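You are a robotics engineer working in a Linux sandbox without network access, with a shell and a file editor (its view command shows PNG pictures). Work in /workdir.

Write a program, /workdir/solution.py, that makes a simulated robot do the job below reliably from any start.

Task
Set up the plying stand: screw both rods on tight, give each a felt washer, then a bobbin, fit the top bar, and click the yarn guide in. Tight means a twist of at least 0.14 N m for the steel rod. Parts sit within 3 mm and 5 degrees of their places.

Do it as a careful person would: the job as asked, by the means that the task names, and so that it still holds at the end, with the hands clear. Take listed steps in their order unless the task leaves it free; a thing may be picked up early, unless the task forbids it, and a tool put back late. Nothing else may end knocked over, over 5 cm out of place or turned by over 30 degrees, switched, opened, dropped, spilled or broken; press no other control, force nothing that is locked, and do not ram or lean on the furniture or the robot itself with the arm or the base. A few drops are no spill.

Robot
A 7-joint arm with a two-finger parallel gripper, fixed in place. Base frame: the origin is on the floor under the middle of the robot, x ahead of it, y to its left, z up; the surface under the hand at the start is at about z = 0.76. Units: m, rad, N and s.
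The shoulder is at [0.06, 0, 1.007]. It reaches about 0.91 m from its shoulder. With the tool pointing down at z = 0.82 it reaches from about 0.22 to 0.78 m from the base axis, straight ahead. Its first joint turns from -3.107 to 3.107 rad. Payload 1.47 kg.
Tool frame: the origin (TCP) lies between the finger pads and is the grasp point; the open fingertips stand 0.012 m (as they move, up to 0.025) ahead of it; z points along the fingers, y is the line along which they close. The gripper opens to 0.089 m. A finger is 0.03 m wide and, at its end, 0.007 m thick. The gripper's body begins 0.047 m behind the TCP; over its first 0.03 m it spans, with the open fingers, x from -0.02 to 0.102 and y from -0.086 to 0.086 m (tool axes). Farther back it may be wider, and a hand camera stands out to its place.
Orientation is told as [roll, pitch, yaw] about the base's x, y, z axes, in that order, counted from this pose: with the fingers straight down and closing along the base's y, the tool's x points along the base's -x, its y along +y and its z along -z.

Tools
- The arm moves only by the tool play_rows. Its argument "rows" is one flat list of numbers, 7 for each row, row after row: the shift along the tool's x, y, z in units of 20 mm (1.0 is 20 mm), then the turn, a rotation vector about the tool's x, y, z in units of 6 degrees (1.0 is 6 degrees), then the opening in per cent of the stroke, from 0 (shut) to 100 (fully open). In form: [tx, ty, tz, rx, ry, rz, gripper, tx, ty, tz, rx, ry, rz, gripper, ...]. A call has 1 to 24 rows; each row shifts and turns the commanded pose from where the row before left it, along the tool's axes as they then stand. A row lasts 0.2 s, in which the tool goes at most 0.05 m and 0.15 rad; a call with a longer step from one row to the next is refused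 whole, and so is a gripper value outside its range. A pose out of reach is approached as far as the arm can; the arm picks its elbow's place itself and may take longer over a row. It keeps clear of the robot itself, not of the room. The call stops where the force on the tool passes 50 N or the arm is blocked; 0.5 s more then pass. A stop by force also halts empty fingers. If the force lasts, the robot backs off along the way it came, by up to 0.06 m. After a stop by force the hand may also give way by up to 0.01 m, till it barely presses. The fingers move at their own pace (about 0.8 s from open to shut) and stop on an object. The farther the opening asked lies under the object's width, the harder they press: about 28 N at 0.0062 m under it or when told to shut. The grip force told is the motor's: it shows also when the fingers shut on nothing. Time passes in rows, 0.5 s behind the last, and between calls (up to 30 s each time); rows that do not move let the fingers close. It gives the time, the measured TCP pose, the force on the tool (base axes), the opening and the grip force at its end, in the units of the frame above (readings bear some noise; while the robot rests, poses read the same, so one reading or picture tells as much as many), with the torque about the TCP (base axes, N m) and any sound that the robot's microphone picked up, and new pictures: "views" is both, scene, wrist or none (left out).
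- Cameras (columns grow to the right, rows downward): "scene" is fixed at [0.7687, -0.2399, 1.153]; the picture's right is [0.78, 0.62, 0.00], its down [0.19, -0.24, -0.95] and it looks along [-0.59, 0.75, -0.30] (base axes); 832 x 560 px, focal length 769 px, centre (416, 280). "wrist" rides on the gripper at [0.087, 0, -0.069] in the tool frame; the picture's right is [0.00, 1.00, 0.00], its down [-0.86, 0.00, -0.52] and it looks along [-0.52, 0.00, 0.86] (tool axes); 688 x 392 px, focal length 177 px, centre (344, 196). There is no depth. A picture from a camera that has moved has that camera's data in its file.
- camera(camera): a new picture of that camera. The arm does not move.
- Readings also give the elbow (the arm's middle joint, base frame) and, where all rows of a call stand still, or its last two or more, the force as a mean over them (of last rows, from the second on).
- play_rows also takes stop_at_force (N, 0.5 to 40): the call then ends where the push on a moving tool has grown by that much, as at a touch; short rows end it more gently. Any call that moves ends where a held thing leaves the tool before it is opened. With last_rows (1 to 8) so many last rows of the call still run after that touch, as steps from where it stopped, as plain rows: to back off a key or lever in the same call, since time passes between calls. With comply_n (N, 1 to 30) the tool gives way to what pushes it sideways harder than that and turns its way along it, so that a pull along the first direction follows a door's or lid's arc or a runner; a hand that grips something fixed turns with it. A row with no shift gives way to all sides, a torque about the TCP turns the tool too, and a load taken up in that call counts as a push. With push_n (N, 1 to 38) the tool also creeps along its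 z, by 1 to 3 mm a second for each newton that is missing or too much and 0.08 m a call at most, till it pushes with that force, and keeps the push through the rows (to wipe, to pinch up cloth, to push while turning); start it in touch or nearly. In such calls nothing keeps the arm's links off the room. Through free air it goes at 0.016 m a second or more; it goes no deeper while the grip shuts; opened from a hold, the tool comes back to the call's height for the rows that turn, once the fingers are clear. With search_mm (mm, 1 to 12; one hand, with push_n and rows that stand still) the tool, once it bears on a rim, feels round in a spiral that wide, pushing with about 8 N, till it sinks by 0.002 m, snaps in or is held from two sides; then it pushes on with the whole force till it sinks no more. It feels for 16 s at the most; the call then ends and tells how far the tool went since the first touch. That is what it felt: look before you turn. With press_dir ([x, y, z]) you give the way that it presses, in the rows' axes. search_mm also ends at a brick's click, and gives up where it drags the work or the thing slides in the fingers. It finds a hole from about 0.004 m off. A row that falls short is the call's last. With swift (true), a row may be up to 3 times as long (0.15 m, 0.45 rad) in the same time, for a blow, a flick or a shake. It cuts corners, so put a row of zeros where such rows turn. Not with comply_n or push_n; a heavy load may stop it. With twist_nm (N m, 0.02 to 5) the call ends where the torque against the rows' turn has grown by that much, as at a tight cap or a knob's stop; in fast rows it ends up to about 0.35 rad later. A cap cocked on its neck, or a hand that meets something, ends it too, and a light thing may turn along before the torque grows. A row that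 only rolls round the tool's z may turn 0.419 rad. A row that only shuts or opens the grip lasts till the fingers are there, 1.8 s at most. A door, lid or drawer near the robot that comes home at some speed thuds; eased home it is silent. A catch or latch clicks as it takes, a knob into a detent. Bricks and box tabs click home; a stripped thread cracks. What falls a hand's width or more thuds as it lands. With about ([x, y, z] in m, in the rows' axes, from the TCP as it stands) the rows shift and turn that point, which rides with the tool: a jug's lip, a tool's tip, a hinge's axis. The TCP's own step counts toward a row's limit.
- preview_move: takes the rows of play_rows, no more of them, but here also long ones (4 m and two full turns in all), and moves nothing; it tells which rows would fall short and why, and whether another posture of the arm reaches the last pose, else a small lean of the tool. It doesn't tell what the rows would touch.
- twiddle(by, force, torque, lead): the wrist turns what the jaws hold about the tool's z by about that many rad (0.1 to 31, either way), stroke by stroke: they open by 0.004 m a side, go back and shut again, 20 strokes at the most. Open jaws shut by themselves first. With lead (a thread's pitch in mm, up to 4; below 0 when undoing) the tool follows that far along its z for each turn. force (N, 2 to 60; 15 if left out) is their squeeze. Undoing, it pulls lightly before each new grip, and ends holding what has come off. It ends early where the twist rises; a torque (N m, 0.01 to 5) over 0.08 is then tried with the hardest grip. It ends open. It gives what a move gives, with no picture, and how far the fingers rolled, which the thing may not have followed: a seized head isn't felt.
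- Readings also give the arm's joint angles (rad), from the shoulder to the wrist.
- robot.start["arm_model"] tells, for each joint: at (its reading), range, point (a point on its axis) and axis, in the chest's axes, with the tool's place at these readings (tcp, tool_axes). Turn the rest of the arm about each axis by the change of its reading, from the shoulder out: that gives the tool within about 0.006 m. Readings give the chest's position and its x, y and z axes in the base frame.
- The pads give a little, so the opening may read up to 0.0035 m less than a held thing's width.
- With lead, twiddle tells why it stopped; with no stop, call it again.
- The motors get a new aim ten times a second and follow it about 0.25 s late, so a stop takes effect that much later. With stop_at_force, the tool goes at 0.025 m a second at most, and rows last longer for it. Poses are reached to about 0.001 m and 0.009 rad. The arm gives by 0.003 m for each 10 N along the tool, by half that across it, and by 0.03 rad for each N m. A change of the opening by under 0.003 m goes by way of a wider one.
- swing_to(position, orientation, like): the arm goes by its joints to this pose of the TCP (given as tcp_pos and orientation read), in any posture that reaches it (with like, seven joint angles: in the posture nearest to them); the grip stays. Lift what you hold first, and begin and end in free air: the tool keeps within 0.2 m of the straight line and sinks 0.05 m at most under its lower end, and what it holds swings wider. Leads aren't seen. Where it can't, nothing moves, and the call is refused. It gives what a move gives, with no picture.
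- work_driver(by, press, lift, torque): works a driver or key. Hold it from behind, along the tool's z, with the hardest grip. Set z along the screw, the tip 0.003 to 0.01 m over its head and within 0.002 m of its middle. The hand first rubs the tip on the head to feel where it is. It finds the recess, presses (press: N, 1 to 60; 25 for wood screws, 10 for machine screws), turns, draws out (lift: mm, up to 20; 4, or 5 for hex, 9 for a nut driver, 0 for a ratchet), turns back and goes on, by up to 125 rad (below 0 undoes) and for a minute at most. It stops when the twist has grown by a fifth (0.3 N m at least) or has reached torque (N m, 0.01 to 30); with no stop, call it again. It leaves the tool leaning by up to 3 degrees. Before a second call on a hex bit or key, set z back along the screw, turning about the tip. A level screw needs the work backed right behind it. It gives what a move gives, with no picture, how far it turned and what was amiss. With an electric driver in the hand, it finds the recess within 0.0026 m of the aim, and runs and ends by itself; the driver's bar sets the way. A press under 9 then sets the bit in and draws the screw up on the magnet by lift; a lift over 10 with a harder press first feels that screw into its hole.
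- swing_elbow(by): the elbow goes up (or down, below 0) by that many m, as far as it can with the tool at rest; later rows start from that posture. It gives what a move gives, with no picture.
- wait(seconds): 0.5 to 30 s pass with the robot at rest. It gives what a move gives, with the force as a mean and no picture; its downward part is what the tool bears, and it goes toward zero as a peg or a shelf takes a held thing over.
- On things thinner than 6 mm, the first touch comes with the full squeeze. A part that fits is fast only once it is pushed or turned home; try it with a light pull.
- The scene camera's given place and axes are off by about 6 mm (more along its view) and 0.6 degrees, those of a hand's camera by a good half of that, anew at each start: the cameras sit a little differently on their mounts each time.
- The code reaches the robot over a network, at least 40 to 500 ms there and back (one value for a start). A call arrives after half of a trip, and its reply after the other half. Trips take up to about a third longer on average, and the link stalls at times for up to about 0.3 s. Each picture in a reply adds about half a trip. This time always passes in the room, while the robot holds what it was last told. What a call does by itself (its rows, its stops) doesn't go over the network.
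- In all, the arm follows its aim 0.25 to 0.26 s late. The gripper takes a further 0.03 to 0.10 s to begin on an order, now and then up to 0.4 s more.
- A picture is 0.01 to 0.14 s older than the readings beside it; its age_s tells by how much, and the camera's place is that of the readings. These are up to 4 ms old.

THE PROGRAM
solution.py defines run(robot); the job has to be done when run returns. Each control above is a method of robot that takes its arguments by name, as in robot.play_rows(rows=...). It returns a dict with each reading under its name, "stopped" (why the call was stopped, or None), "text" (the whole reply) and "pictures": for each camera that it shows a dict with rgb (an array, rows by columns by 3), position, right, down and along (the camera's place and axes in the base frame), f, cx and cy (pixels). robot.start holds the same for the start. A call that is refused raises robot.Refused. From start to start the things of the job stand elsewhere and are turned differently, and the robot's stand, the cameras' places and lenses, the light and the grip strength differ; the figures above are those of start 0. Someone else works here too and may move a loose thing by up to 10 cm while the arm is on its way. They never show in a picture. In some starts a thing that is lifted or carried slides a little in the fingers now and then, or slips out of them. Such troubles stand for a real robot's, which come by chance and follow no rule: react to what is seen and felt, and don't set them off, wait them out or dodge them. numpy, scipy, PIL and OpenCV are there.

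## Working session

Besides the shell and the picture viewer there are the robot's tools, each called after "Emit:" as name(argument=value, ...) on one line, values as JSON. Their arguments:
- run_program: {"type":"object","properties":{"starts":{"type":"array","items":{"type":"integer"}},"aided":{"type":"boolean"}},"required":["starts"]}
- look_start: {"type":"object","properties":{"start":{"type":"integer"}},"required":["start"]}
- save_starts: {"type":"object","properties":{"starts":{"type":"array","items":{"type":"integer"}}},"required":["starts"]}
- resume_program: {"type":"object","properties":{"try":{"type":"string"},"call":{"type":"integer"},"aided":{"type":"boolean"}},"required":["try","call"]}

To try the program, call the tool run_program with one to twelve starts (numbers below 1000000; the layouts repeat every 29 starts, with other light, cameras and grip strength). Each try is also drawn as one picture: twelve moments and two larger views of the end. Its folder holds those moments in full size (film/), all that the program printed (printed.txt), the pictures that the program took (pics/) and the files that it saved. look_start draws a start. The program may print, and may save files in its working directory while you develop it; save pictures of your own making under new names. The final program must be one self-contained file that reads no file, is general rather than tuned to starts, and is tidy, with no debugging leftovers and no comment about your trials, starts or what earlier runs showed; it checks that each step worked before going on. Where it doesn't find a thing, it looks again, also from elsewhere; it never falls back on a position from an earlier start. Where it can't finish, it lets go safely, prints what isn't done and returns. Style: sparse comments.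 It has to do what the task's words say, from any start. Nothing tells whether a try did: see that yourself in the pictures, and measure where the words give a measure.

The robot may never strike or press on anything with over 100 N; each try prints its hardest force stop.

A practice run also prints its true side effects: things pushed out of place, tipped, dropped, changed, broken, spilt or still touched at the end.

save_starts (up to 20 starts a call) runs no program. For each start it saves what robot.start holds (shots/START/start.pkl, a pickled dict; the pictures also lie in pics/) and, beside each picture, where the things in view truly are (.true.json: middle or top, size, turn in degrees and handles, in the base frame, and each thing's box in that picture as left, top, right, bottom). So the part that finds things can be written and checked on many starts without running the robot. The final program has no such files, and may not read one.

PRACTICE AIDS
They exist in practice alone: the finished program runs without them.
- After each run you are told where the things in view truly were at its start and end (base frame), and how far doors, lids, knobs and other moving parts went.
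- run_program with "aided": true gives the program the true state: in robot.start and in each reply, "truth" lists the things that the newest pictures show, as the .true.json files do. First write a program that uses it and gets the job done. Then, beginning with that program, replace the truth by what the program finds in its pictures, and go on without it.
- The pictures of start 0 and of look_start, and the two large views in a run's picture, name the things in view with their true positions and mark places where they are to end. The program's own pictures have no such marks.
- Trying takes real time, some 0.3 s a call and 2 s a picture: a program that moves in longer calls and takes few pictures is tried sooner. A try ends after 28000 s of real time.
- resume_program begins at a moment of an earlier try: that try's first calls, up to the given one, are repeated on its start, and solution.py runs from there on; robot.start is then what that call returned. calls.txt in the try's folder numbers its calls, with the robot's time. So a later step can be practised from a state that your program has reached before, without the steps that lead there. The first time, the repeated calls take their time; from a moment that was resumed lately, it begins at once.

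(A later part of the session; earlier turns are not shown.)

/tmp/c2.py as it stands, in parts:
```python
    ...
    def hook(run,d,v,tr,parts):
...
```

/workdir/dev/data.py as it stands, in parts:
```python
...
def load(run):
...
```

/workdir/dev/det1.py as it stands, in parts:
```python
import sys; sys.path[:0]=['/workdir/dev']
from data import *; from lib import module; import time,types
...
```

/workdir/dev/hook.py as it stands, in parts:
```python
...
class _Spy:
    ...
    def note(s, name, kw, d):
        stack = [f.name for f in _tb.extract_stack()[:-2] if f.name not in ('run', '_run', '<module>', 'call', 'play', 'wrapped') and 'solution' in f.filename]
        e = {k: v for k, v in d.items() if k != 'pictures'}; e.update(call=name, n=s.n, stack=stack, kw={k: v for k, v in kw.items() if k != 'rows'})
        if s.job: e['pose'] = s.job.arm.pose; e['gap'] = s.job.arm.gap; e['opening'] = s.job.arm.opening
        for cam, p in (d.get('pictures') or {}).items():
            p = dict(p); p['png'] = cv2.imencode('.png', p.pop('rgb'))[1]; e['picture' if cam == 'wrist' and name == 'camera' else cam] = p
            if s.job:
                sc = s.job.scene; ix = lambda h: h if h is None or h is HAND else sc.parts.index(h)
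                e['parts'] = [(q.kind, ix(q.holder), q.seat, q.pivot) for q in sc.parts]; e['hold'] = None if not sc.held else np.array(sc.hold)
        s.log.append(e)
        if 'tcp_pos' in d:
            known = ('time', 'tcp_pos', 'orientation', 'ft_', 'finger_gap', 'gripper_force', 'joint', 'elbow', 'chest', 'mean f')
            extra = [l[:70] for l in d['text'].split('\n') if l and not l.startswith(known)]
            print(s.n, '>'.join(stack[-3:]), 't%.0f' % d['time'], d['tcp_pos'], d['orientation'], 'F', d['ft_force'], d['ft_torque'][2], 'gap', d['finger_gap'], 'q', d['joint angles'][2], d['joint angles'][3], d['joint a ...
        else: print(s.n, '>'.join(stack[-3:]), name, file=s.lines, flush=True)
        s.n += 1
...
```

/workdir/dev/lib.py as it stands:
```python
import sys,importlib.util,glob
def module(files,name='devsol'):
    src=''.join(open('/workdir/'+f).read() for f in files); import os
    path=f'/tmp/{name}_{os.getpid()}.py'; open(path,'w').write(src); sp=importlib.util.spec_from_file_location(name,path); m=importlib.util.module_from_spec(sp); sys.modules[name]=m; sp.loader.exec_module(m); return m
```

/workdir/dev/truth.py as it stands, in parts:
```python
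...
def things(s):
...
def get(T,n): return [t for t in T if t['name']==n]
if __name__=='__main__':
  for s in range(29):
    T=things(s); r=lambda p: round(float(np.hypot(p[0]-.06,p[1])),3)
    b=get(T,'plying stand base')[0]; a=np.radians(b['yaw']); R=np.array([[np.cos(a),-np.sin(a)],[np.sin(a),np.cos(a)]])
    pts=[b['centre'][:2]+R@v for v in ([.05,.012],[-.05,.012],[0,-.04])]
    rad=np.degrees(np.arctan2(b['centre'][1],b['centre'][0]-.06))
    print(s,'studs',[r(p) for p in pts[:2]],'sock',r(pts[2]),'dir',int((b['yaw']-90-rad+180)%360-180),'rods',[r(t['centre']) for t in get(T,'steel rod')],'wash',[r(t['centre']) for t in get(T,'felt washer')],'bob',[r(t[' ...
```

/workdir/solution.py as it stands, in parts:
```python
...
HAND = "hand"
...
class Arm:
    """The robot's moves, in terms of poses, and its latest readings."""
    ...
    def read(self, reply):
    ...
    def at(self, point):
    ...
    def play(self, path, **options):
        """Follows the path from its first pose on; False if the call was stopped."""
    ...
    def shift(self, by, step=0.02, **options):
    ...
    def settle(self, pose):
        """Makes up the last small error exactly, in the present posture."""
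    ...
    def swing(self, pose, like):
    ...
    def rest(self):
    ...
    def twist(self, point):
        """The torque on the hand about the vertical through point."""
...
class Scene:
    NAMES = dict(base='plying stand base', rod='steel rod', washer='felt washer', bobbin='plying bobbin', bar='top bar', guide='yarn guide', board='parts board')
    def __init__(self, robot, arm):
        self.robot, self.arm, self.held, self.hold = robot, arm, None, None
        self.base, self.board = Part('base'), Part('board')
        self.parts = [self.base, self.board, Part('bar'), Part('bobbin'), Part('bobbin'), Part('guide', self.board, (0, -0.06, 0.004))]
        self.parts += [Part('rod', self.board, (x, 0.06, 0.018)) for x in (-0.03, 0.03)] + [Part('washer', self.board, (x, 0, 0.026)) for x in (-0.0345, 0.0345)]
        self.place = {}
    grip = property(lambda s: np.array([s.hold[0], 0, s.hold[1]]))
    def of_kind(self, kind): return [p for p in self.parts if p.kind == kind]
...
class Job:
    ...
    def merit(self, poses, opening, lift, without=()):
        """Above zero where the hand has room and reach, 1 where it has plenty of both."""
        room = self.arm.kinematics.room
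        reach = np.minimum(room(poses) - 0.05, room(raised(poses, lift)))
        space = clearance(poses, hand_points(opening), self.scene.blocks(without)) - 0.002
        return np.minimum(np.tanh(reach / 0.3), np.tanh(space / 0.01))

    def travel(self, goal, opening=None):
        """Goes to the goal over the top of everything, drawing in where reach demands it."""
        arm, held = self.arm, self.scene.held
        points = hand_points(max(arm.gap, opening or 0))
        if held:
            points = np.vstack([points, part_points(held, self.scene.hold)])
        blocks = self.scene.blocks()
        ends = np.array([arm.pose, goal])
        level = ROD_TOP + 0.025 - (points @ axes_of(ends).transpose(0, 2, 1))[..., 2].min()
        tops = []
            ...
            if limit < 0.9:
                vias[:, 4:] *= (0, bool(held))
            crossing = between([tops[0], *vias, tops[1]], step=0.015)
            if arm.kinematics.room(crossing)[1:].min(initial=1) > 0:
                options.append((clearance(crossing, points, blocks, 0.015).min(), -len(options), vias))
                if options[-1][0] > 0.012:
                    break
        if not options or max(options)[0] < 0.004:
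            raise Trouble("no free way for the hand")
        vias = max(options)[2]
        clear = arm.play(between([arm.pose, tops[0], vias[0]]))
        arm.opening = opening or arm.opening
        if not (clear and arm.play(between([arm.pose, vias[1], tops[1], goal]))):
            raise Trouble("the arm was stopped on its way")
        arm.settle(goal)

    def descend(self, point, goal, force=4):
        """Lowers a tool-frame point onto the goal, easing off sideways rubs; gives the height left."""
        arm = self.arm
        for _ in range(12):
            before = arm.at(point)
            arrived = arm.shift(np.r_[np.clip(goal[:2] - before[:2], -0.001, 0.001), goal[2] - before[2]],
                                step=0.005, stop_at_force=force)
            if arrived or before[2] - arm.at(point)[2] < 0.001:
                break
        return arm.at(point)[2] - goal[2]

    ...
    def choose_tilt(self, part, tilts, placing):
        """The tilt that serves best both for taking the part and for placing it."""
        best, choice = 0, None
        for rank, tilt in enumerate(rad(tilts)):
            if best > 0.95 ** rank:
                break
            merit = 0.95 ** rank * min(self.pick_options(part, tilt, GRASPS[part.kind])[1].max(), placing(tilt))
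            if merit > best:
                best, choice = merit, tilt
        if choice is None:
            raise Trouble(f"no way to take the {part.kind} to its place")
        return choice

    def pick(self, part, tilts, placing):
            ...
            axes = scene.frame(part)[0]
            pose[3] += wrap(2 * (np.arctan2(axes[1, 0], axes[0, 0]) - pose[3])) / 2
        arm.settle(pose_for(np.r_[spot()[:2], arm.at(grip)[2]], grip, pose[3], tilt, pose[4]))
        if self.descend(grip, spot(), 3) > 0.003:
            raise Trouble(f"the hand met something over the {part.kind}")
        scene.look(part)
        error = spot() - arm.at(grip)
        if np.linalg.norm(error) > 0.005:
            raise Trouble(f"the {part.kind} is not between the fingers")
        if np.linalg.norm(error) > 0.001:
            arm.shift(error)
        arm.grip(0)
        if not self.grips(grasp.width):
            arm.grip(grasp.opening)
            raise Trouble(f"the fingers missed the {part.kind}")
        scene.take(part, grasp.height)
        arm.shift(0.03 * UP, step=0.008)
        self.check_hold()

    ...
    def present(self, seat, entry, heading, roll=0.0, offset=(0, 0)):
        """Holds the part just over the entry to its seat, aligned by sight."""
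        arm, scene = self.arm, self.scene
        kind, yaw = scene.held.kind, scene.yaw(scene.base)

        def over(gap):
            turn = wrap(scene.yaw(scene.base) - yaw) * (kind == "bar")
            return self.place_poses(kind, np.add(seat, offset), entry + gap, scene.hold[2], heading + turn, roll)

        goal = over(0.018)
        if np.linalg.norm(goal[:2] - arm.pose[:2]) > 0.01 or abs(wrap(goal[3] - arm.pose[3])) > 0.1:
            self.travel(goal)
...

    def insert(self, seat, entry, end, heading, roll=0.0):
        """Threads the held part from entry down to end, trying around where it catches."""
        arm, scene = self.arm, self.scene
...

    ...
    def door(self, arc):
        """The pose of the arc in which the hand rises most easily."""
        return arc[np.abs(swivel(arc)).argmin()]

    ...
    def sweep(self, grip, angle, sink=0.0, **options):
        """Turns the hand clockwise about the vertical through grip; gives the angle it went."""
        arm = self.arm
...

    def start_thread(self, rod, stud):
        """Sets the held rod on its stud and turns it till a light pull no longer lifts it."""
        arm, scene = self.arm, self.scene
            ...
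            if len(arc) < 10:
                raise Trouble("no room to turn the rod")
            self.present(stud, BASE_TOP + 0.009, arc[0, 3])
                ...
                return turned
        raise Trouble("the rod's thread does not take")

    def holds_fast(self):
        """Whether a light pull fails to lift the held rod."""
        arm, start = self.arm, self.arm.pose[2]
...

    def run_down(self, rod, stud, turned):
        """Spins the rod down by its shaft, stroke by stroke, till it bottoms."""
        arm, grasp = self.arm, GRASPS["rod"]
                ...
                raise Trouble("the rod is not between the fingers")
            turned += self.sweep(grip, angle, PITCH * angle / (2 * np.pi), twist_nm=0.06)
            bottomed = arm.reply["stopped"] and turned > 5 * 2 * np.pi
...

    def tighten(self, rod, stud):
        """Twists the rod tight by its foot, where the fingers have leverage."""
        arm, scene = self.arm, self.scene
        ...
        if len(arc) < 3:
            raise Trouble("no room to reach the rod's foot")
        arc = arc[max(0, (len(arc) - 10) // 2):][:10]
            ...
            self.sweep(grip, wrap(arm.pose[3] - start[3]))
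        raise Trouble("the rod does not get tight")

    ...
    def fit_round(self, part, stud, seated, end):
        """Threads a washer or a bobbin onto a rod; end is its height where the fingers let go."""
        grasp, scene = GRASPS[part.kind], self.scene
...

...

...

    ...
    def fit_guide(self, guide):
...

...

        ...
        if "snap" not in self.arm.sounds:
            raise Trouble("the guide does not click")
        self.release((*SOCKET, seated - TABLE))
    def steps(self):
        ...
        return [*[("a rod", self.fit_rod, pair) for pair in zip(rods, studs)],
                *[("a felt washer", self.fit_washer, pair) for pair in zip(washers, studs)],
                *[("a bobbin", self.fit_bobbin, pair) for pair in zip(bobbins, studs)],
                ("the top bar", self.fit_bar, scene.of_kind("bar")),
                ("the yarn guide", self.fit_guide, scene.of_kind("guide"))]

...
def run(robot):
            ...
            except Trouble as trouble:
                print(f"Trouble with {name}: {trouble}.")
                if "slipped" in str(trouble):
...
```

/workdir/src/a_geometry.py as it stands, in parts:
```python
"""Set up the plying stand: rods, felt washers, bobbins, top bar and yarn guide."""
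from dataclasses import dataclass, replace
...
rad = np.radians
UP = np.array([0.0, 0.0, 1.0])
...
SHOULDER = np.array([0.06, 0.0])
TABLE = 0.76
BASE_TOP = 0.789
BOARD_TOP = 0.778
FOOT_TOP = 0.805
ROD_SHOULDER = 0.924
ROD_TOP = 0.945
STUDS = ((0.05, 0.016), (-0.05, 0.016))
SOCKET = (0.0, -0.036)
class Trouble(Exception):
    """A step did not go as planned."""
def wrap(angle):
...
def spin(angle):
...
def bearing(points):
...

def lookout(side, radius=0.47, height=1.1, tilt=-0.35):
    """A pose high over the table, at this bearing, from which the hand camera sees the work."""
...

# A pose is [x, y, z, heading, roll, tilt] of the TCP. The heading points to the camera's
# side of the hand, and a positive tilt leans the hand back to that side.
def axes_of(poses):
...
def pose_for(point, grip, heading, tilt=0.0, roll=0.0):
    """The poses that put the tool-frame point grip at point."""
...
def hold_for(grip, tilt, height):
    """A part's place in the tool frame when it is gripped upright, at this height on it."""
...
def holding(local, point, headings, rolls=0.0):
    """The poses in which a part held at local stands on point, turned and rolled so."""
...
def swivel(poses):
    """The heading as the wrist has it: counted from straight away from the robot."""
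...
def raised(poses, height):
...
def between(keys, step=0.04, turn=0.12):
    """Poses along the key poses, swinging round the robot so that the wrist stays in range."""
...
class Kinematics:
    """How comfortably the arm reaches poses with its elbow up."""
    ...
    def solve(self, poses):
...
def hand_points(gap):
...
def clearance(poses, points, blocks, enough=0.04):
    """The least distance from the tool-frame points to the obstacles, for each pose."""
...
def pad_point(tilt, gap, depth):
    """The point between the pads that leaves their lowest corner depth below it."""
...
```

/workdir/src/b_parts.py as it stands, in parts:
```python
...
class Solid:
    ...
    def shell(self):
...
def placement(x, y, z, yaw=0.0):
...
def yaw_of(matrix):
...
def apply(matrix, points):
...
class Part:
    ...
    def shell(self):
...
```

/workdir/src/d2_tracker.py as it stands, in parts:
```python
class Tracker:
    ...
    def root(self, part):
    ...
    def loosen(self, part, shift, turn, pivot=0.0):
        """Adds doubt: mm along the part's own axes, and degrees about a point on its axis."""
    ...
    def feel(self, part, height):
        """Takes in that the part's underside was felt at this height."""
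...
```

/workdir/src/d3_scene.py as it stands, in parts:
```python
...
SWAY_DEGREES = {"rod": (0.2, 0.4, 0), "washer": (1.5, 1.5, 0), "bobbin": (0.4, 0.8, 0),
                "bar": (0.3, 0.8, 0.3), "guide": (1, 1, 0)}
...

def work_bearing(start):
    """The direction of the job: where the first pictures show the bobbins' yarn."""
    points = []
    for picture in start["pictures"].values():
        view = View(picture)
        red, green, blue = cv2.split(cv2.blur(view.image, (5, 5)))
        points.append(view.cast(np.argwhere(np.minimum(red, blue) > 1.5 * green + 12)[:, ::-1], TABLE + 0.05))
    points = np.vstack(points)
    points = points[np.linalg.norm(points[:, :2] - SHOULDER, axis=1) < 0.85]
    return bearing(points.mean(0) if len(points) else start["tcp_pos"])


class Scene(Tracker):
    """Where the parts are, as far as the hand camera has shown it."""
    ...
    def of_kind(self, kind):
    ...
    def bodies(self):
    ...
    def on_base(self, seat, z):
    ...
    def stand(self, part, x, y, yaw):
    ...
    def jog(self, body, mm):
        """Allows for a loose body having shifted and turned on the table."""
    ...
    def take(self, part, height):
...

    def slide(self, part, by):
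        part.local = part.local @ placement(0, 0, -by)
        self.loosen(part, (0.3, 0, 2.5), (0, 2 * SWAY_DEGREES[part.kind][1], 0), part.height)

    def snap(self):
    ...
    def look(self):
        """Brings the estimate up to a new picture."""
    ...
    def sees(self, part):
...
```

```bash
cd /workdir && python3 - <<'E'
s=open('/workdir/src/d3_scene.py').read()
a=s.index('def work_bearing'); b=s.index('class Scene')
s=s[:a]+'''def work_bearing(start):
    """The direction of the job: where the first pictures show purple yarn and red felt."""
    yarn, felt = [], []
    for view in map(View, start["pictures"].values()):
        red, green, blue = cv2.split(cv2.blur(view.image, (5, 5)))
        for points, mask in ((yarn, np.minimum(red, blue) > 1.5 * green + 12), (felt, red > green + blue + 60)):
            cast = view.cast(np.argwhere(mask)[:, ::-1], TABLE + 0.04)
            points.extend(cast[np.linalg.norm(cast[:, :2] - SHOULDER, axis=1) < 0.85])
    middles = [np.mean(points, axis=0) for points in (yarn, felt) if points]
    return bearing(np.mean(middles or [start["tcp_pos"]], axis=0))


'''+s[b:]
open('/workdir/src/d3_scene.py','w').write(s)
s=open('/workdir/src/a_geometry.py').read()
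a=s.index('def lookout'); b=s.index('# A pose is')
s=s[:a]+'''def lookout(side, radius=0.47, turn=0.0):
    """A pose high over the table, at this bearing, from which the hand camera sees the work."""
    return np.r_[SHOULDER + radius * np.array([np.cos(side), np.sin(side)]), 1.1, side + turn, 0, -0.35]


'''+s[b:]
open('/workdir/src/a_geometry.py','w').write(s)
E
cat > src/e_job.py <<'E'


@dataclass
class Grasp:
    """How a part is taken: the grip's height on it and its width there, the opening to come
    with, how far the pads reach below the grip, the lift that must be in reach, and the tilt."""
    height: float
    width: float
    opening: float
    depth: float
    lift: float
    tilt: float = 0.0

    @property
    def point(self):
        return pad_point(self.tilt, self.width, self.depth)

    @property
    def hold(self):
        return hold_for(self.point, self.tilt, self.height)

    def tilted(self, *degrees, **changes):
        return [replace(self, tilt=tilt, **changes) for tilt in rad(degrees)]


SHAFT = Grasp(0.127, 0.010, 0.030, 0.024, 0.10)
FOOT = Grasp(0.013, 0.025, 0.040, 0.0105, 0.10, rad(39))
RING = Grasp(0.0815, 0.021, 0.036, 0.022, 0.07)
GRASPS = {
    "rod": SHAFT.tilted(0, -12, -20, -28, -36),
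    "washer": Grasp(0.003, 0.038, 0.052, 0.0075, 0.10).tilted(0, -12, -20, -28),
    "bobbin": Grasp(0.096, 0.058, 0.076, 0.019, 0.12).tilted(0, -12, -20, -28),
    "bar": Grasp(0.009, 0.022, 0.036, 0.0065, 0.10).tilted(0, -10, 10, -20, 20, -30, -36),
    "guide": RING.tilted(0, 10, -10, 20, -20) + RING.tilted(0, 10, -10, -5, 5, depth=0.011),
}
HEADINGS = rad(np.arange(-175, 180, 5))
PITCH = 0.00125
TURN = 2 * np.pi
TIGHT = 0.14
HOVER = 0.035

# Rounds of viewpoints: degrees aside of the work's bearing, distance out, degrees of turn.
VIEWPOINTS = [[(-12, 0.5, 70), (0, 0.47, 0), (12, 0.5, -70)],
              [(32, 0.52, 0), (0, 0.58, 0), (-32, 0.52, 0)],
              [(-22, 0.38, 0), (22, 0.38, 0), (0, 0.56, 140)]]


class Handling:
    """Looking, carrying, taking and inserting, for any of the parts."""

    def __init__(self, robot):
        self.arm = Arm(robot)
        self.scene = Scene(robot, self.arm)
        self.side = work_bearing(robot.start)
        self.grasp = self.source = None

    def survey(self, parts):
        """Looks over the table, from ever other places, till these parts are accounted for."""
        arm, scene = self.arm, self.scene
        for viewpoints in VIEWPOINTS:
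            views = []
            for aside, radius, turn in viewpoints:
                pose = lookout(self.side + rad(aside), radius, rad(turn))
                if scene.held or arm.pose[2] < ROD_TOP + 0.07:
                    self.travel(pose)
                else:
                    arm.swing(pose, arm.kinematics.solve(pose[None])[0][0].tolist())
                views.append(scene.snap())
            parts = scene.account(views, lookout(self.side, 0.55), parts)
            if not parts:
                return
        raise Trouble(f"the {parts[0].kind} is nowhere to be seen")

    def merit(self, poses, grasp, lift, without=()):
        """Above zero where the hand has room and reach, 1 where it has plenty of both."""
        room = self.arm.kinematics.room
        reach = np.minimum(room(poses) - 0.05, room(raised(poses, lift)))
        space = clearance(poses, hand_points(grasp.opening), self.scene.blocks(without)) - 0.002
        return np.minimum(np.tanh(reach / 0.3), np.tanh(space / 0.01))

    def travel(self, goal, opening=None):
        """Goes to the goal over the top of everything, drawing in where reach demands it."""
        arm, held = self.arm, self.scene.held
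        points = hand_points(max(arm.gap, opening or 0))
        if held:
            points = np.vstack([points, apply(held.local, held.shell())])
        blocks = self.scene.blocks()
        ends = np.array([arm.pose, goal])
        level = ROD_TOP + HOVER - (points @ axes_of(ends).transpose(0, 2, 1))[..., 2].min()
        tops = []
        for end in ends:
            ladder = np.linspace(end, raised(end, max(0, level - end[2])), 24)
            tops.append(ladder[max(0, np.cumprod(arm.kinematics.room(ladder) > 0.03).sum() - 1)])
        options = []
        for limit, aside in ((0.9, 0), (0.62, 0), (0.54, 0), (0.46, 0), (0.54, 0.15), (0.54, -0.15)):
            vias = np.array(tops)
            side = bearing(vias) + aside
            radius = np.minimum(limit, np.linalg.norm(vias[:, :2] - SHOULDER, axis=1))
            vias[:, :2] = SHOULDER + radius[:, None] * np.column_stack([np.cos(side), np.sin(side)])
            vias[:, 2] = np.maximum(vias[:, 2], level)
            vias[:, 3] += aside
            if limit < 0.9:
                vias[:, 4:] *= (0, bool(held))
            crossing = between([tops[0], *vias, tops[1]], step=0.015)
            if arm.kinematics.room(crossing)[1:].min(initial=1) > 0:
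                options.append((round(clearance(crossing, points, blocks, 0.025).min(), 3), -len(options), vias))
                if options[-1][0] > 0.024:
                    break
        if not options or max(options)[0] < 0.004:
            raise Trouble("no free way for the hand")
        vias = max(options)[2]
        clear = arm.play(between([arm.pose, tops[0], vias[0]]))
        arm.opening = opening or arm.opening
        if not (clear and arm.play(between([arm.pose, vias[1], tops[1], goal]))):
            raise Trouble("the arm was stopped on its way")
        arm.settle(goal)

    def descend(self, point, goal, force=4):
        """Lowers a tool-frame point onto the goal, easing off sideways rubs; gives the height left."""
        arm = self.arm
        for _ in range(12):
            before = arm.at(point)
            arrived = arm.shift(np.r_[np.clip(goal[:2] - before[:2], -0.001, 0.001), goal[2] - before[2]],
                                step=0.005, stop_at_force=force)
            if arrived or before[2] - arm.at(point)[2] < 0.001:
                break
        return arm.at(point)[2] - goal[2]

    def pick_options(self, part, grasp):
        """The poses in which the part could be taken so, and their merits."""
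        frame = self.scene.frame(part)
        headings, rolls = bearing(frame[:3, 3]) + HEADINGS, 0.0
        if part.kind == "bar":
            headings, rolls = yaw_of(frame) + rad([[0], [180]]), rad([0, -6, 6, -12, 12])
        if part.kind == "guide":
            headings = yaw_of(frame) + rad([-90, 90])
        poses = pose_for(apply(frame, grasp.height * UP), grasp.point, headings, grasp.tilt, rolls).reshape(-1, 6)
        return poses, self.merit(poses, grasp, grasp.lift, (part, part.holder)) - 2 * np.abs(poses[:, 4])

    def choose_grasp(self, part, placing):
        """The grasp that serves best both for taking the part and for placing it."""
        best, choice = 0, None
        for rank, grasp in enumerate(GRASPS[part.kind]):
            if best > 0.95 ** rank:
                break
            merit = 0.95 ** rank * min(self.pick_options(part, grasp)[1].max(), placing(grasp))
            if merit > best:
                best, choice = merit, grasp
        if choice is None:
            raise Trouble(f"no way to take the {part.kind} to its place")
        return choice

    def reach_round(self, part, grasp, pose):
        """Brings the open fingers down on both sides of the part, by sight."""
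        arm, scene = self.arm, self.scene
        yaw = yaw_of(scene.frame(part))

        def spot():
            return apply(scene.frame(part), grasp.height * UP)

        self.travel(raised(pose, min(grasp.lift, part.height - grasp.height + grasp.depth + 0.025)), grasp.opening)
        scene.look()
        if not scene.sees(scene.root(part) if part.kind == "rod" else part):
            raise Trouble(f"the {part.kind} is not where it was")
        heading = pose[3] + wrap(yaw_of(scene.frame(part)) - yaw)
        arm.settle(pose_for(np.r_[spot()[:2], arm.at(grasp.point)[2]], grasp.point, heading, grasp.tilt, pose[4]))
        if self.descend(grasp.point, spot(), 3) > 0.003:
            raise Trouble(f"the hand met something near the {part.kind}")
        scene.look()
        error = spot() - arm.at(grasp.point)
        if np.linalg.norm(error) > 0.005:
            raise Trouble(f"the {part.kind} is not between the fingers")
        if np.linalg.norm(error) > 0.001:
            arm.shift(error)

    def shut(self, part):
        self.arm.grip(0)
        if not self.grips():
            raise Trouble(f"the fingers missed the {part.kind}")

    def grips(self):
        return -0.004 < self.arm.gap - self.grasp.width < 0.003

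    def pick(self, part, placing):
        self.grasp = self.choose_grasp(part, placing)
        poses, merits = self.pick_options(part, self.grasp)
        self.reach_round(part, self.grasp, poses[merits.argmax()])
        self.shut(part)
        self.source = self.arm.pose
        self.scene.take(part, self.grasp.height)
        self.arm.shift(0.03 * UP, step=0.008)
        self.check_hold()

    def check_hold(self):
        if not self.grips():
            raise Trouble(f"the {self.scene.held.kind} slipped out of the fingers")

    def place_poses(self, hold, seat, height, turns=None, rolls=0.0):
        """Poses that put a held part's underside at height over a seat, turned so against the base."""
        point = self.scene.on_base(seat, height)
        headings = bearing(point) + HEADINGS if turns is None else yaw_of(self.scene.base.local) + turns
        return holding(hold, point, headings, rolls)

    def present(self, seat, entry, turn, roll=0.0):
        """Holds the part just over the entry to its seat, aligned by sight."""
        arm, scene = self.arm, self.scene
        part = scene.held

        def over(gap):
            return self.place_poses(part.local, seat, entry + gap, turn, roll)[0]

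        goal = over(HOVER)
        if np.linalg.norm(goal[:2] - arm.pose[:2]) > 0.015 or abs(wrap(goal[3] - arm.pose[3])) > 0.1:
            while arm.kinematics.room(goal) < 0.03 and goal[2] > over(0.02)[2]:
                goal = raised(goal, -0.004)
            self.travel(goal)
            self.check_hold()
            scene.look()
            arm.settle(np.r_[over(0)[:2], arm.pose[2], over(0)[3:]])
            if self.descend(part.local[:3, 3], scene.on_base(seat, entry + 0.008), 3) > 0.002:
                scene.feel(part, entry)
        arm.shift(max(0, over(0.008)[2] - arm.pose[2]) * UP, step=0.01)
        self.check_hold()
        scene.look()
        if not (scene.sees(scene.base) and scene.sees(part)):
            raise Trouble(f"the {part.kind} is not seen over its place")
        arm.settle(over(0.003))

    def lower(self, seat, entry, end, force=4):
        """Lowers the held part from over entry to end, or till it bears; gives the height it got to."""
        scene = self.scene
        height = end + self.descend(scene.held.local[:3, 3], scene.on_base(seat, end), force)
        self.check_hold()
        if height > entry - 0.002:
            scene.feel(scene.held, entry)
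        scene.jog(scene.base, 0.7)
        scene.slide(scene.held, 0, 0.4)
        return height

    def insert(self, seat, entry, end, turn, roll=0.0):
        """Threads the held part from entry down to end, trying around where it catches."""
        offsets = [(0, 0)] * 2 + [spin(angle) @ (0.0011, 0) for angle in rad([0, 180, 60, 240, 120, 300])]
        for offset in offsets:
            self.present(np.add(seat, offset), entry, turn, roll)
            if self.lower(np.add(seat, offset), entry, end) < end + min(0.012, (entry - end) / 2):
                return
        raise Trouble(f"the {self.scene.held.kind} does not go on")

    def release(self, seat, height, turn=0.0):
        self.arm.grip(self.grasp.opening)
        self.scene.seat(self.scene.held, self.scene.base, (*seat, height - TABLE), turn)

    def recover(self, part):
        """Frees the hand unless it still holds the part, and takes stock of the table."""
        arm, scene = self.arm, self.scene
        if part is scene.held and not self.grips():
            part.holder = part.local = None
        if not scene.held and not arm.opening:
            arm.grip(self.grasp.opening)
        strays = [part] if part.holder not in (HAND, scene.base) and part not in scene.bodies() else []
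        if not scene.held:
            self.survey(scene.bodies() + strays)

    def let_go(self):
        """Sets down what the hand holds where it was taken, and opens the fingers."""
        arm, scene = self.arm, self.scene
        if scene.held:
            self.travel(raised(self.source, 0.04))
            self.descend(np.zeros(3), self.source[:3], 3)
            scene.held.local, scene.held.holder = scene.frame(scene.held), None
        if not arm.opening:
            arm.grip(self.grasp.opening)

    def withdraw(self):
        self.travel(lookout(self.side))


class Job(Handling):
    """The steps of setting up the stand."""

    def __init__(self, robot):
        super().__init__(robot)
        self.turned = {}

    def arc(self, poses, grasp, lift, without, limit):
        """The longest run of these headings that the hand can sweep clockwise, from its start."""
        runs, count = ndimage.label((self.merit(poses, grasp, lift, without) > 0.25) & (np.abs(HEADINGS) < limit))
        return max((poses[runs == run][::-1] for run in range(1, count + 1)), key=len, default=poses[:0])

    def shaft_arc(self, rod, stud, hold):
        arc = self.arc(self.place_poses(hold, stud, BASE_TOP + 0.005), SHAFT, 0.03, (rod,), 2.5)
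        return arc if len(arc) and self.arm.kinematics.room(raised(self.door(arc), 0.07)) > 0.03 else arc[:0]

    def foot_arc(self, rod, stud):
        return self.arc(self.place_poses(FOOT.hold, stud, BASE_TOP), FOOT, FOOT.lift, (rod, self.scene.base), 2.9)

    @staticmethod
    def door(arc):
        """The pose of the arc in which the hand rises most easily."""
        return arc[np.abs(swivel(arc)).argmin()]

    def sweep(self, grip, angle, sink=0.0, **options):
        """Turns the hand clockwise about the vertical through grip; gives the angle it went."""
        arm = self.arm
        start, wrist = arm.pose, arm.reply["joint angles"][6]
        upright = np.abs(start[4:]).max() < 0.02
        share = np.linspace(0, 1, 2 + int(abs(angle) / (0.13 if not upright else 0.4 if arm.opening else 0.26)))
        path = pose_for(arm.at(grip) - np.outer(share, sink * UP), grip, start[3] - angle * share, start[5], start[4])
        path[:, 4:] *= not upright
        arm.play(path, **options)
        turned = start[3] - arm.pose[3]
        return turned + TURN * np.round((arm.reply["joint angles"][6] - wrist - turned) / TURN)

    def start_thread(self, rod, stud):
        """Sets the held rod on its stud and turns it till a light pull no longer lifts it."""
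        arm, scene = self.arm, self.scene
        for attempt in range(4):
            arc = self.shaft_arc(rod, stud, rod.local)
            if len(arc) < 10:
                raise Trouble("no room to turn the rod")
            for _ in range(2):
                self.present(stud, STUD_TOP, arc[0, 3] - yaw_of(scene.base.local))
                if self.lower(stud, STUD_TOP, BASE_TOP, 3) < STUD_TOP + 0.002:
                    break
            down = (arm.axes.T @ -UP).tolist()
            if attempt > 1:
                arm.play(np.array([arm.pose] * 3), push_n=8, search_mm=4, press_dir=down)
            grip = apply(rod.local, SHAFT.height * UP)
            self.turned[rod] = self.sweep(grip, swivel(arc[0]) - swivel(arc[-1]), push_n=3, press_dir=down)
            self.check_hold()
            if self.holds_fast():
                return
        raise Trouble("the rod's thread does not take")

    def holds_fast(self):
        """Whether a light pull fails to lift the held rod."""
        arm, start = self.arm, self.arm.pose[2]
        for _ in range(8):
            if not arm.shift(0.003 * UP, step=0.001, stop_at_force=7) or arm.reply["ft_force"][2] < -4.5:
                self.check_hold()
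                return True
            if arm.pose[2] > start + 0.003:
                break
        return False

    def run_down(self, rod, stud):
        """Spins the rod down by its shaft, stroke by stroke, till it bottoms."""
        arm = self.arm
        options = [(self.shaft_arc(rod, stud, grasp.hold), grasp) for grasp in GRASPS["rod"]]
        arc, grasp = max(options, key=lambda option: len(option[0]) * (1 if option[1].tilt else 2))
        if len(arc) < 10:
            raise Trouble("no room to turn the rod")
        self.grasp, door, angle = grasp, self.door(arc), swivel(arc[0]) - swivel(arc[-1])
        if np.linalg.norm(arm.pose[:3] - door[:3]) > 0.05:
            self.reach_round(rod, grasp, door)
        elif abs(door[5] - arm.pose[5]) > 0.05:
            self.sweep(grasp.point, swivel(arm.pose) - swivel(door))
            arm.play(between([arm.pose, door]))
        while self.turned[rod] < 9 * TURN:
            self.sweep(grasp.point, swivel(arm.pose) - swivel(arc[0]))
            arm.settle(arc[0])
            self.shut(rod)
            self.turned[rod] += self.sweep(grasp.point, angle, PITCH * angle / TURN, twist_nm=0.06)
            if arm.reply["stopped"] and self.turned[rod] > 5 * TURN:
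                self.turned[rod] = np.inf
            arm.grip(grasp.opening)
        self.scene.jog(self.scene.base, 1)
        if arm.kinematics.room(raised(arm.pose, 0.07)) < 0.03:
            self.sweep(grasp.point, swivel(arm.pose) - swivel(door))

    def tighten(self, rod, stud):
        """Twists the rod tight by its foot, where the fingers have leverage."""
        arm, scene = self.arm, self.scene
        arc = self.foot_arc(rod, stud)
        if len(arc) < 3:
            raise Trouble("no room to reach the rod's foot")
        arc = arc[max(0, (len(arc) - 10) // 2):][:10]
        self.grasp, best, firm = FOOT, 0, 0
        self.reach_round(rod, FOOT, arc[0])
        start, point = arm.pose, arm.at(FOOT.point)
        for _ in range(10):
            self.shut(rod)
            for _ in arc[1:]:
                self.sweep(FOOT.point, rad(5))
                twists = [arm.twist(point)]
                while np.mean(twists) > 0.9 * TIGHT and len(twists) < 5:
                    arm.rest()
                    twists.append(arm.twist(point))
                best, firm = max(best, np.mean(twists)), firm + (np.mean(twists) > 1.15 * TIGHT)
                if best > 1.3 * TIGHT or firm == 2:
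                    break
            arm.grip(FOOT.opening)
            scene.jog(scene.base, 1)
            if best > 1.3 * TIGHT or firm == 2:
                return
            self.sweep(FOOT.point, wrap(arm.pose[3] - start[3]))
            arm.settle(start)
        if best < TIGHT:
            self.turned[rod] = 5 * TURN
            raise Trouble("the rod does not get tight")

    def fit_rod(self, rod, stud):
        if rod.holder is not self.scene.base:
            if rod.holder is not HAND:
                self.pick(rod, lambda grasp: min(1, len(self.shaft_arc(rod, stud, grasp.hold)) / 24))
            self.start_thread(rod, stud)
            self.release(stud, BASE_TOP)
        if self.turned[rod] < 9 * TURN:
            self.run_down(rod, stud)
        self.tighten(rod, stud)

    def fit(self, part, options, seat, entry, end):
        """Takes the part and inserts it in the best of the poses that options gives; gives its turn."""
        if part.holder is not HAND:
            self.pick(part, lambda grasp: options(grasp, grasp.hold)[1].max())
        poses, merits = options(self.grasp, part.local)
        upright = axes_of(poses[merits.argmax()]) @ part.local[:3, :3]
        heading, roll, _ = Rotation.from_matrix(upright).as_euler("ZXY")
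        turn = heading - yaw_of(self.scene.base.local)
        self.insert(seat, entry, end if abs(roll) < 0.06 else entry - 0.007, turn, roll)
        return turn

    def check_seat(self, part):
        """Looks at the part just let go; gives how far it stands over its seat."""
        scene, seat = self.scene, part.local
        scene.loosen(part, (0, 0, 3), (1.5, 1.5, 0))
        scene.look()
        if not scene.sees(part):
            part.holder = part.local = None
            raise Trouble(f"the {part.kind} is not in its place")
        proud = part.local[2, 3] - seat[2, 3]
        scene.seat(part, scene.base, seat[:3, 3], yaw_of(seat))
        return proud

    def fit_round(self, part, stud, seated, end):
        """Threads a washer or a bobbin onto a rod; end is its height where the fingers let go."""
        rods = [rod for rod in self.scene.of_kind("rod") if np.linalg.norm(rod.local[:2, 3] - stud) < 0.01]

        def options(grasp, hold):
            poses = self.place_poses(hold, stud, end)
            return poses, self.merit(poses, grasp, ROD_TOP + 0.02 - end, (part, *rods))

        self.fit(part, options, stud, ROD_TOP, end)
        self.release(stud, seated)
        return self.check_seat(part)

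    def fit_washer(self, washer, stud):
        self.fit_round(washer, stud, FOOT_TOP, ROD_TOP - 0.06)

    def fit_bobbin(self, bobbin, stud):
        if self.fit_round(bobbin, stud, FOOT_TOP + 0.006, FOOT_TOP + 0.004) > 0.003:
            raise Trouble("the bobbin does not sit down")

    def fit_bar(self, bar):
        middle = np.mean(STUDS, axis=0)

        def options(grasp, hold):
            rolls = rad([0, -3, 3, -6, 6, -9, 9])
            poses = self.place_poses(hold, middle, ROD_SHOULDER, rad([[0], [180]]), rolls)
            return poses, self.merit(poses, grasp, 0.04, (bar,)) * 0.1 ** np.tile(np.abs(rolls) / 0.15, 2)

        self.fit(bar, options, middle, ROD_TOP, ROD_SHOULDER - 0.002)
        self.release(middle, ROD_SHOULDER)
        if self.check_seat(bar) > 0.0025:
            raise Trouble("the bar does not sit down")

    def fit_guide(self, guide):
        arm, seated = self.arm, BASE_TOP - 0.014

        def options(grasp, hold):
            poses = self.place_poses(hold, SOCKET, seated, rad([-90, 90]))
            return poses, self.merit(poses, grasp, 0.04, (guide,))

        arm.sounds = ""
        self.fit(guide, options, SOCKET, BASE_TOP, seated - 0.002)
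        if "snap" not in arm.sounds:
            arm.shift(-0.005 * UP, step=0.001, stop_at_force=12)
        if "snap" not in arm.sounds:
            raise Trouble("the guide does not click")
        self.release(SOCKET, seated)

    def steps(self):
        """What is to be done, in order: a name, the step, its part and its seat."""
        scene = self.scene
        rods, washers, bobbins = (scene.of_kind(kind) for kind in ("rod", "washer", "bobbin"))
        studs = sorted(STUDS, key=lambda stud: len(self.foot_arc(None, stud)))
        rods.sort(key=lambda rod: np.linalg.norm(scene.frame(rod)[:2, 3] - SHOULDER))
        return [*[("a rod", self.fit_rod, *pair) for pair in zip(rods, studs)],
                *[("a felt washer", self.fit_washer, *pair) for pair in zip(washers, studs)],
                *[("a bobbin", self.fit_bobbin, *pair) for pair in zip(bobbins, studs)],
                ("the top bar", self.fit_bar, *scene.of_kind("bar")),
                ("the yarn guide", self.fit_guide, *scene.of_kind("guide"))]


def run(robot):
    job = Job(robot)
    troubles = (Trouble, robot.Refused)
    left = [("the whole stand",)]
    try:
        job.survey(job.scene.parts[:5])
        left, failures = job.steps(), 0
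        while left:
            name, step, part, *seat = left[0]
            try:
                step(part, *seat)
                left, failures = left[1:], 0
            except troubles as trouble:
                print(f"Trouble with {name}: {trouble}.")
                failures += 1
                if failures > 3:
                    break
                job.recover(part)
    except troubles as trouble:
        print(f"Giving up: {trouble}.")
    for ending in (job.let_go, job.withdraw):
        try:
            ending()
        except troubles as trouble:
            print(f"Trouble in leaving the work: {trouble}.")
    print("Not done: " + ", ".join(name for name, *_ in left) if left else "The plying stand is set up.")
E
sed -i 's/^FOOT_TOP = 0.805/STUD_TOP = 0.798\nFOOT_TOP = 0.805/; /^BOARD_TOP/d' src/a_geometry.py
python3 - <<'E'
s=open('/workdir/src/d3_scene.py').read()
s=s.replace('''    def slide(self, part, by):
        part.local = part.local @ placement(0, 0, -by)
        self.loosen(part, (0.3, 0, 2.5), (0, 2 * SWAY_DEGREES[part.kind][1], 0), part.height)
''','''    def slide(self, part, by, doubt=2.0):
        """Allows for the held part having slid down, and swung a little, in the fingers."""
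        part.local = part.local @ placement(0, 0, -by)
        self.loosen(part, np.multiply((0.2, 0, 1.2), doubt), np.multiply(SWAY_DEGREES[part.kind], doubt), part.height)
''')
open('/workdir/src/d3_scene.py','w').write(s)
E
cat > dev/build.sh <<'E'
#!/bin/sh
cd /workdir
case "$1" in
 spy) cat src/[a-e]*.py dev/hook.py > solution.py;;
 final) cat src/[a-e]*.py > solution.py;;
esac
python3 -m py_compile solution.py
E
cat > dev/fake.py <<'E'
"""Kinematic stand-in for the robot: checks the planning offline (no physics, no pictures)."""
import sys,pickle,numpy as np,os,time,glob
sys.path[:0]=['/workdir/dev']
from truth import things
from lib import module
from scipy.spatial.transform import Rotation as Rot
m=module(sorted(f[9:] for f in glob.glob('/workdir/src/[a-e]*.py')))
NAMES=dict(base='plying stand base',bobbin='plying bobbin', bar='top bar', board='parts board')
def account(sc,views,around,parts):
    T=sc.robot.T
    for p in parts:
        if p.local is None and p.kind in NAMES:
            t=[t for t in T if t['name']==NAMES[p.kind]][sc.of_kind(p.kind).index(p)]; sc.stand(p,*t['centre'][:2],np.radians(t['yaw']))
    return []
m.Scene.account=account; m.Scene.snap=m.Scene.look=lambda s:None; m.Scene.sees=lambda s,p:True; m.Scene.feel=lambda *a:None
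class Fake:
    class Refused(Exception): pass
    def __init__(s,n):
        s.start=pickle.load(open(f'/workdir/shots/{n}/start.pkl','rb')); s.T=[t for t in things(n) if 'yaw' in t]
        if not any(t['name']=='parts board' for t in s.T):
            w=[t for t in s.T if t['name']=='felt washer']; s.T.append(dict(w[0],name='parts board',centre=list(np.mean([t['centre'] for t in w],0)),foot_top_z=[.76,.79]))
        s.p=np.array(s.start['tcp_pos']); s.R=np.diag([-1.,1,-1]); s.gap=.089; s.K=m.Kinematics(s.start); s.time=0
    def reply(s,stopped=None,**k):
        pose=np.r_[s.p,Rot.from_matrix(s.R@m.FLIP).as_euler('ZXY')]; q,ok=s.K.solve(pose[None])
        return dict(tcp_pos=s.p.copy(),orientation=Rot.from_matrix(s.R@np.diag([-1.,1,-1])).as_euler('xyz'),finger_gap=s.gap,stopped=stopped,text='',ft_torque=[0,0,.25],ft_force=[0,0,0],**{'joint angles':list(q[0])},**k)
    def play_rows(s,rows,**k):
        import traceback; st=[f.name for f in traceback.extract_stack()]; P=[]
        for r in np.reshape(rows,(-1,7)):
            assert np.linalg.norm(r[:3])<=2.5 and (np.linalg.norm(r[3:6])*np.radians(6)<=.15 or np.hypot(r[3],r[4])<1e-6),(r,st)
            s.p=s.p+s.R@r[:3]*.02; s.R=s.R@Rot.from_rotvec(r[3:6]*np.radians(6)).as_matrix(); P.append(np.r_[s.p,Rot.from_matrix(s.R@m.FLIP).as_euler('ZXY')]); s.time+=.2
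        s.time+=.8; room=s.K.room(np.array(P)).min()
        if room<0: m.print('short %.2f %s'%(room,st[-6:-2]))
        if r[6]>0: s.gap=r[6]*.00089
        elif s.gap>0 and 'grip' in st: s.gap=s.job.grasp.width
        stop=k.get('stop_at_force')==7 or 'twist_nm' in k
        if k.get('stop_at_force')==7: s.p[2]-=.005
        if 'stop_at_force' in k and 'start_thread' in st and 'lower' in st: s.p[2]+=.008
        return s.reply('x' if stop else None,heard='snap')
    def swing_to(s,position,orientation,like):
        assert isinstance(like,list)
        s.p=np.array(position); s.R=Rot.from_euler('xyz',orientation).as_matrix()@np.diag([-1.,1,-1]); s.time+=1; return s.reply()
    def wait(s,seconds): s.time+=1; return s.reply()
_init=m.Job.__init__
def init(self,r): _init(self,r); r.job=self
m.Job.__init__=init
if __name__=='__main__':
  for n in map(int,sys.argv[1:]):
    t0=time.time(); f=Fake(n); out=[]
    ct=m.Handling.choose_grasp
    def choose(self,part,*a):
        g=ct(self,part,*a); out.append('%s%d%s'%(part.kind[:3],round(np.degrees(g.tilt)),'s'*(g.depth==.011))); return g
    m.Handling.choose_grasp=choose; m.print=lambda *a: out.append(a[0].replace('The plying stand is set up.','OK').replace('Trouble with ','!'))
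    m.run(f); m.Handling.choose_grasp=ct
    print(n,'side %.0f'%np.degrees(f.job.side),' '.join(out)[:300],'sim %.0f cpu %.0f'%(f.time,time.time()-t0),flush=True)
E
export OMP_NUM_THREADS=1; (python3 dev/fake.py $(seq 0 2 28) > /tmp/o1 2>&1 &  python3 dev/fake.py $(seq 1 2 27) > /tmp/o2 2>&1; wait; cat /tmp/o1 /tmp/o2 | sort -n)
```

```text
0 side 42 rod0 rod-12 was0 was0 bob-12 bob-20 bar0 gui10s OK sim 446 cpu 11
1 side 41 rod0 rod0 was0 was0 bob0 bob0 bar0 gui10s OK sim 417 cpu 11
2 side 49 rod0 rod0 was0 was0 bob-20 bob-12 bar0 gui-10s OK sim 447 cpu 12
3 side 53 rod-20 rod-12 was-20 was0 bob-20 bob-12 bar-30 gui10s OK sim 538 cpu 14
4 side 37 rod0 rod-12 was0 was0 bob0 bob-12 bar0 gui10s OK sim 449 cpu 10
5 side 55 rod0 rod0 was0 was0 bob-12 bob0 bar10 gui10s OK sim 428 cpu 11
6 side 46 rod-12 rod-20 was0 was0 bob-12 bob-12 bar0 gui-5s !the yarn guide: no free way for the hand. !the yarn guide: no free way for the hand. !the yarn guide: no free way for the hand. !the yarn guide: no free way for the hand. Not done: the yarn guide sim 473 cpu 12
7 side 41 rod0 rod0 was0 was0 bob0 bob0 bar0 gui10s OK sim 441 cpu 9
8 side 45 rod0 rod0 was-12 was-12 bob-12 bob0 bar0 gui-10s OK sim 457 cpu 9
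9 side 40 rod0 rod0 was0 was0 bob0 bob-12 bar0 gui10s OK sim 446 cpu 10
10 side 47 rod-20 rod-20 was-12 was0 bob-12 bob0 bar-10 gui10s OK sim 465 cpu 11
11 side 41 rod-20 rod-28 was-12 was-12 bob-20 bob-20 bar-10 gui-10s OK sim 583 cpu 13
12 side 44 rod-12 rod-12 was0 was0 bob-12 bob-12 bar0 gui10s OK sim 455 cpu 9
13 side 52 rod-12 rod-12 was-12 was0 bob-12 bob0 bar-30 gui10s OK sim 445 cpu 10
14 side 39 rod0 rod0 was0 was0 bob0 bob0 bar-10 gui10s OK sim 434 cpu 8
15 side 50 rod0 rod0 was0 was-12 bob-12 bob-12 bar0 gui-10s OK sim 471 cpu 9
16 side 42 rod-12 rod-12 was0 was0 bob-12 bob0 bar-10 gui10s OK sim 465 cpu 9
17 side 36 rod-12 rod-12 was0 was0 bob0 bob0 bar-10 gui10s OK sim 459 cpu 9
18 side 53 rod-12 rod-12 was-12 was0 bob-12 bob-28 bar-10 gui10s OK sim 462 cpu 11
19 side 38 rod0 rod0 was0 was0 bob-12 bob0 bar0 gui10s !the yarn guide: no free way for the hand. !the yarn guide: no free way for the hand. !the yarn guide: no free way for the hand. !the yarn guide: no free way for the hand. Not done: the yarn guide sim 442 cpu 10
20 side 43 rod0 rod0 was0 was0 bob0 bob0 bar0 gui10s OK sim 440 cpu 9
21 side 32 rod-20 rod-28 was-20 was-12 bob-20 bob-12 bar-10 gui10s OK sim 534 cpu 12
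22 side 47 rod0 rod0 was0 was0 bob0 bob-12 bar0 gui10s OK sim 475 cpu 10
23 side 39 rod0 rod-12 was0 was0 bob0 bob0 bar0 gui10s OK sim 465 cpu 10
24 side 36 rod0 rod0 was0 was0 bob-12 bob0 bar0 gui10s OK sim 435 cpu 10
25 side 48 rod-12 rod-12 was0 was0 bob-20 bob0 bar-20 gui10s OK sim 461 cpu 12
26 side 45 rod-12 rod-12 was-12 was-12 bob-20 bob-20 bar0 gui-10s !the yarn guide: no free way for the hand. !the yarn guide: no free way for the hand. !the yarn guide: no free way for the hand. !the yarn guide: no free way for the hand. Not done: the yarn guide sim 577 cpu 15
27 side 41 rod-12 rod-12 was-12 was0 bob-20 bob0 bar0 gui10s OK sim 547 cpu 13
28 side 51 rod0 rod-12 was0 was0 bob0 bob-12 bar0 gui10s OK sim 446 cpu 11
```

```bash
cd /workdir && export OMP_NUM_THREADS=1 && cat > dev/g1.py <<'E'
import sys; sys.path[:0]=['/workdir/dev']
from fake import *
def built(n):
    f=Fake(n); j=m.Job(f); j.survey(j.scene.parts[:5]); sc=j.scene
    for k,z in (('rod',.789),('washer',.805),('bobbin',.811)):
        for p,s in zip(sc.of_kind(k),m.STUDS): sc.seat(p,sc.base,(*s,z-.76))
    sc.seat(sc.of_kind('bar')[0],sc.base,(0,.016,.164)); return j
if __name__=='__main__':
  for n in map(int,sys.argv[1:]):
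    j=built(n); sc=j.scene; g=sc.of_kind('guide')[0]; p=sc.on_base(m.SOCKET,.775)
    print(n,'r %.3f'%np.linalg.norm(p[:2]-m.SHOULDER),'front dir %.0f'%np.degrees(m.wrap(m.yaw_of(sc.base.local)-np.pi/2-m.bearing(p))))
    for depth in (.022,.017,.011):
        out=[]
        for gr in m.RING.tilted(-20,-10,-5,0,5,10,20,30,depth=depth):
            P=j.place_poses(gr.hold,m.SOCKET,.775,m.rad([-90,90])); k=j.merit(P,gr,.04,(g,)).argmax(); P=P[k]
            c=m.clearance(P,m.hand_points(.036),sc.blocks((g,))); L=np.arange(0,.3,.005); up=L[np.cumprod(j.arm.kinematics.room(P+np.outer(L,[0,0,1,0,0,0]))>.03).sum()-1] if j.arm.kinematics.room(P)>.03 else -1
            out.append('%d:c%.0f u%.0f'%(np.degrees(gr.tilt).round(),c*1000,up*1000))
        print('  ',depth,*out)
E
python3 dev/g1.py 0 2 6 19 26 3
```

```text
0 r 0.531 front dir -9
   0.022 -20:c7 u-1000 -10:c7 u-1000 -5:c4 u-1000 0:c1 u295 5:c4 u295 10:c7 u295 20:c7 u245 30:c6 u170
   0.017 -20:c8 u-1000 -10:c-1 u295 -5:c0 u295 0:c2 u295 5:c6 u295 10:c10 u295 20:c8 u235 30:c8 u160
   0.011 -20:c10 u-1000 -10:c3 u295 -5:c6 u295 0:c7 u295 5:c10 u295 10:c12 u290 20:c10 u230 30:c11 u145
2 r 0.475 front dir -179
   0.022 -20:c7 u295 -10:c7 u295 -5:c4 u295 0:c1 u295 5:c-1 u295 10:c-4 u295 20:c7 u-1000 30:c6 u-1000
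   0.017 -20:c8 u295 -10:c10 u295 -5:c6 u295 0:c2 u295 5:c0 u295 10:c-1 u295 20:c8 u-1000 30:c8 u-1000
   0.011 -20:c10 u295 -10:c12 u295 -5:c10 u295 0:c7 u295 5:c6 u295 10:c3 u295 20:c-4 u295 30:c11 u-1000
6 r 0.707 front dir -8
   0.022 -20:c-10 u270 -10:c-5 u175 -5:c-2 u120 0:c1 u45 5:c-1 u-1000 10:c-4 u-1000 20:c-10 u-1000 30:c-17 u190
   0.017 -20:c-6 u265 -10:c-1 u175 -5:c0 u115 0:c2 u40 5:c0 u-1000 10:c-1 u-1000 20:c-6 u-1000 30:c-12 u190
   0.011 -20:c-4 u265 -10:c3 u170 -5:c6 u110 0:c7 u35 5:c6 u-1000 10:c3 u-1000 20:c-4 u-1000 30:c-11 u190
19 r 0.663 front dir -35
   0.022 -20:c-10 u295 -10:c7 u75 -5:c4 u130 0:c1 u175 5:c4 u130 10:c7 u75 20:c-10 u295 30:c-17 u295
   0.017 -20:c-6 u295 -10:c10 u70 -5:c6 u125 0:c2 u170 5:c6 u125 10:c10 u70 20:c-6 u295 30:c-12 u295
   0.011 -20:c-4 u295 -10:c12 u60 -5:c10 u115 0:c7 u165 5:c10 u115 10:c12 u60 20:c-4 u295 30:c-11 u295
26 r 0.735 front dir -2
   0.022 -20:c-10 u220 -10:c-5 u100 -5:c-2 u15 0:c1 u-1000 5:c-1 u-1000 10:c-4 u-1000 20:c-10 u-1000 30:c-17 u-1000
   0.017 -20:c-6 u215 -10:c-1 u100 -5:c0 u10 0:c2 u-1000 5:c0 u-1000 10:c-1 u-1000 20:c-6 u-1000 30:c-12 u-1000
   0.011 -20:c-4 u215 -10:c3 u100 -5:c6 u5 0:c7 u-1000 5:c6 u-1000 10:c3 u-1000 20:c-4 u-1000 30:c-11 u-1000
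3 r 0.682 front dir -80
   0.022 -20:c7 u75 -10:c7 u105 -5:c4 u115 0:c1 u130 5:c4 u115 10:c7 u105 20:c7 u75 30:c6 u25
   0.017 -20:c8 u70 -10:c10 u100 -5:c6 u110 0:c2 u125 5:c6 u110 10:c10 u100 20:c8 u70 30:c-12 u185
   0.011 -20:c10 u60 -10:c12 u90 -5:c10 u105 0:c7 u120 5:c10 u105 10:c12 u90 20:c10 u60 30:c-11 u175
```

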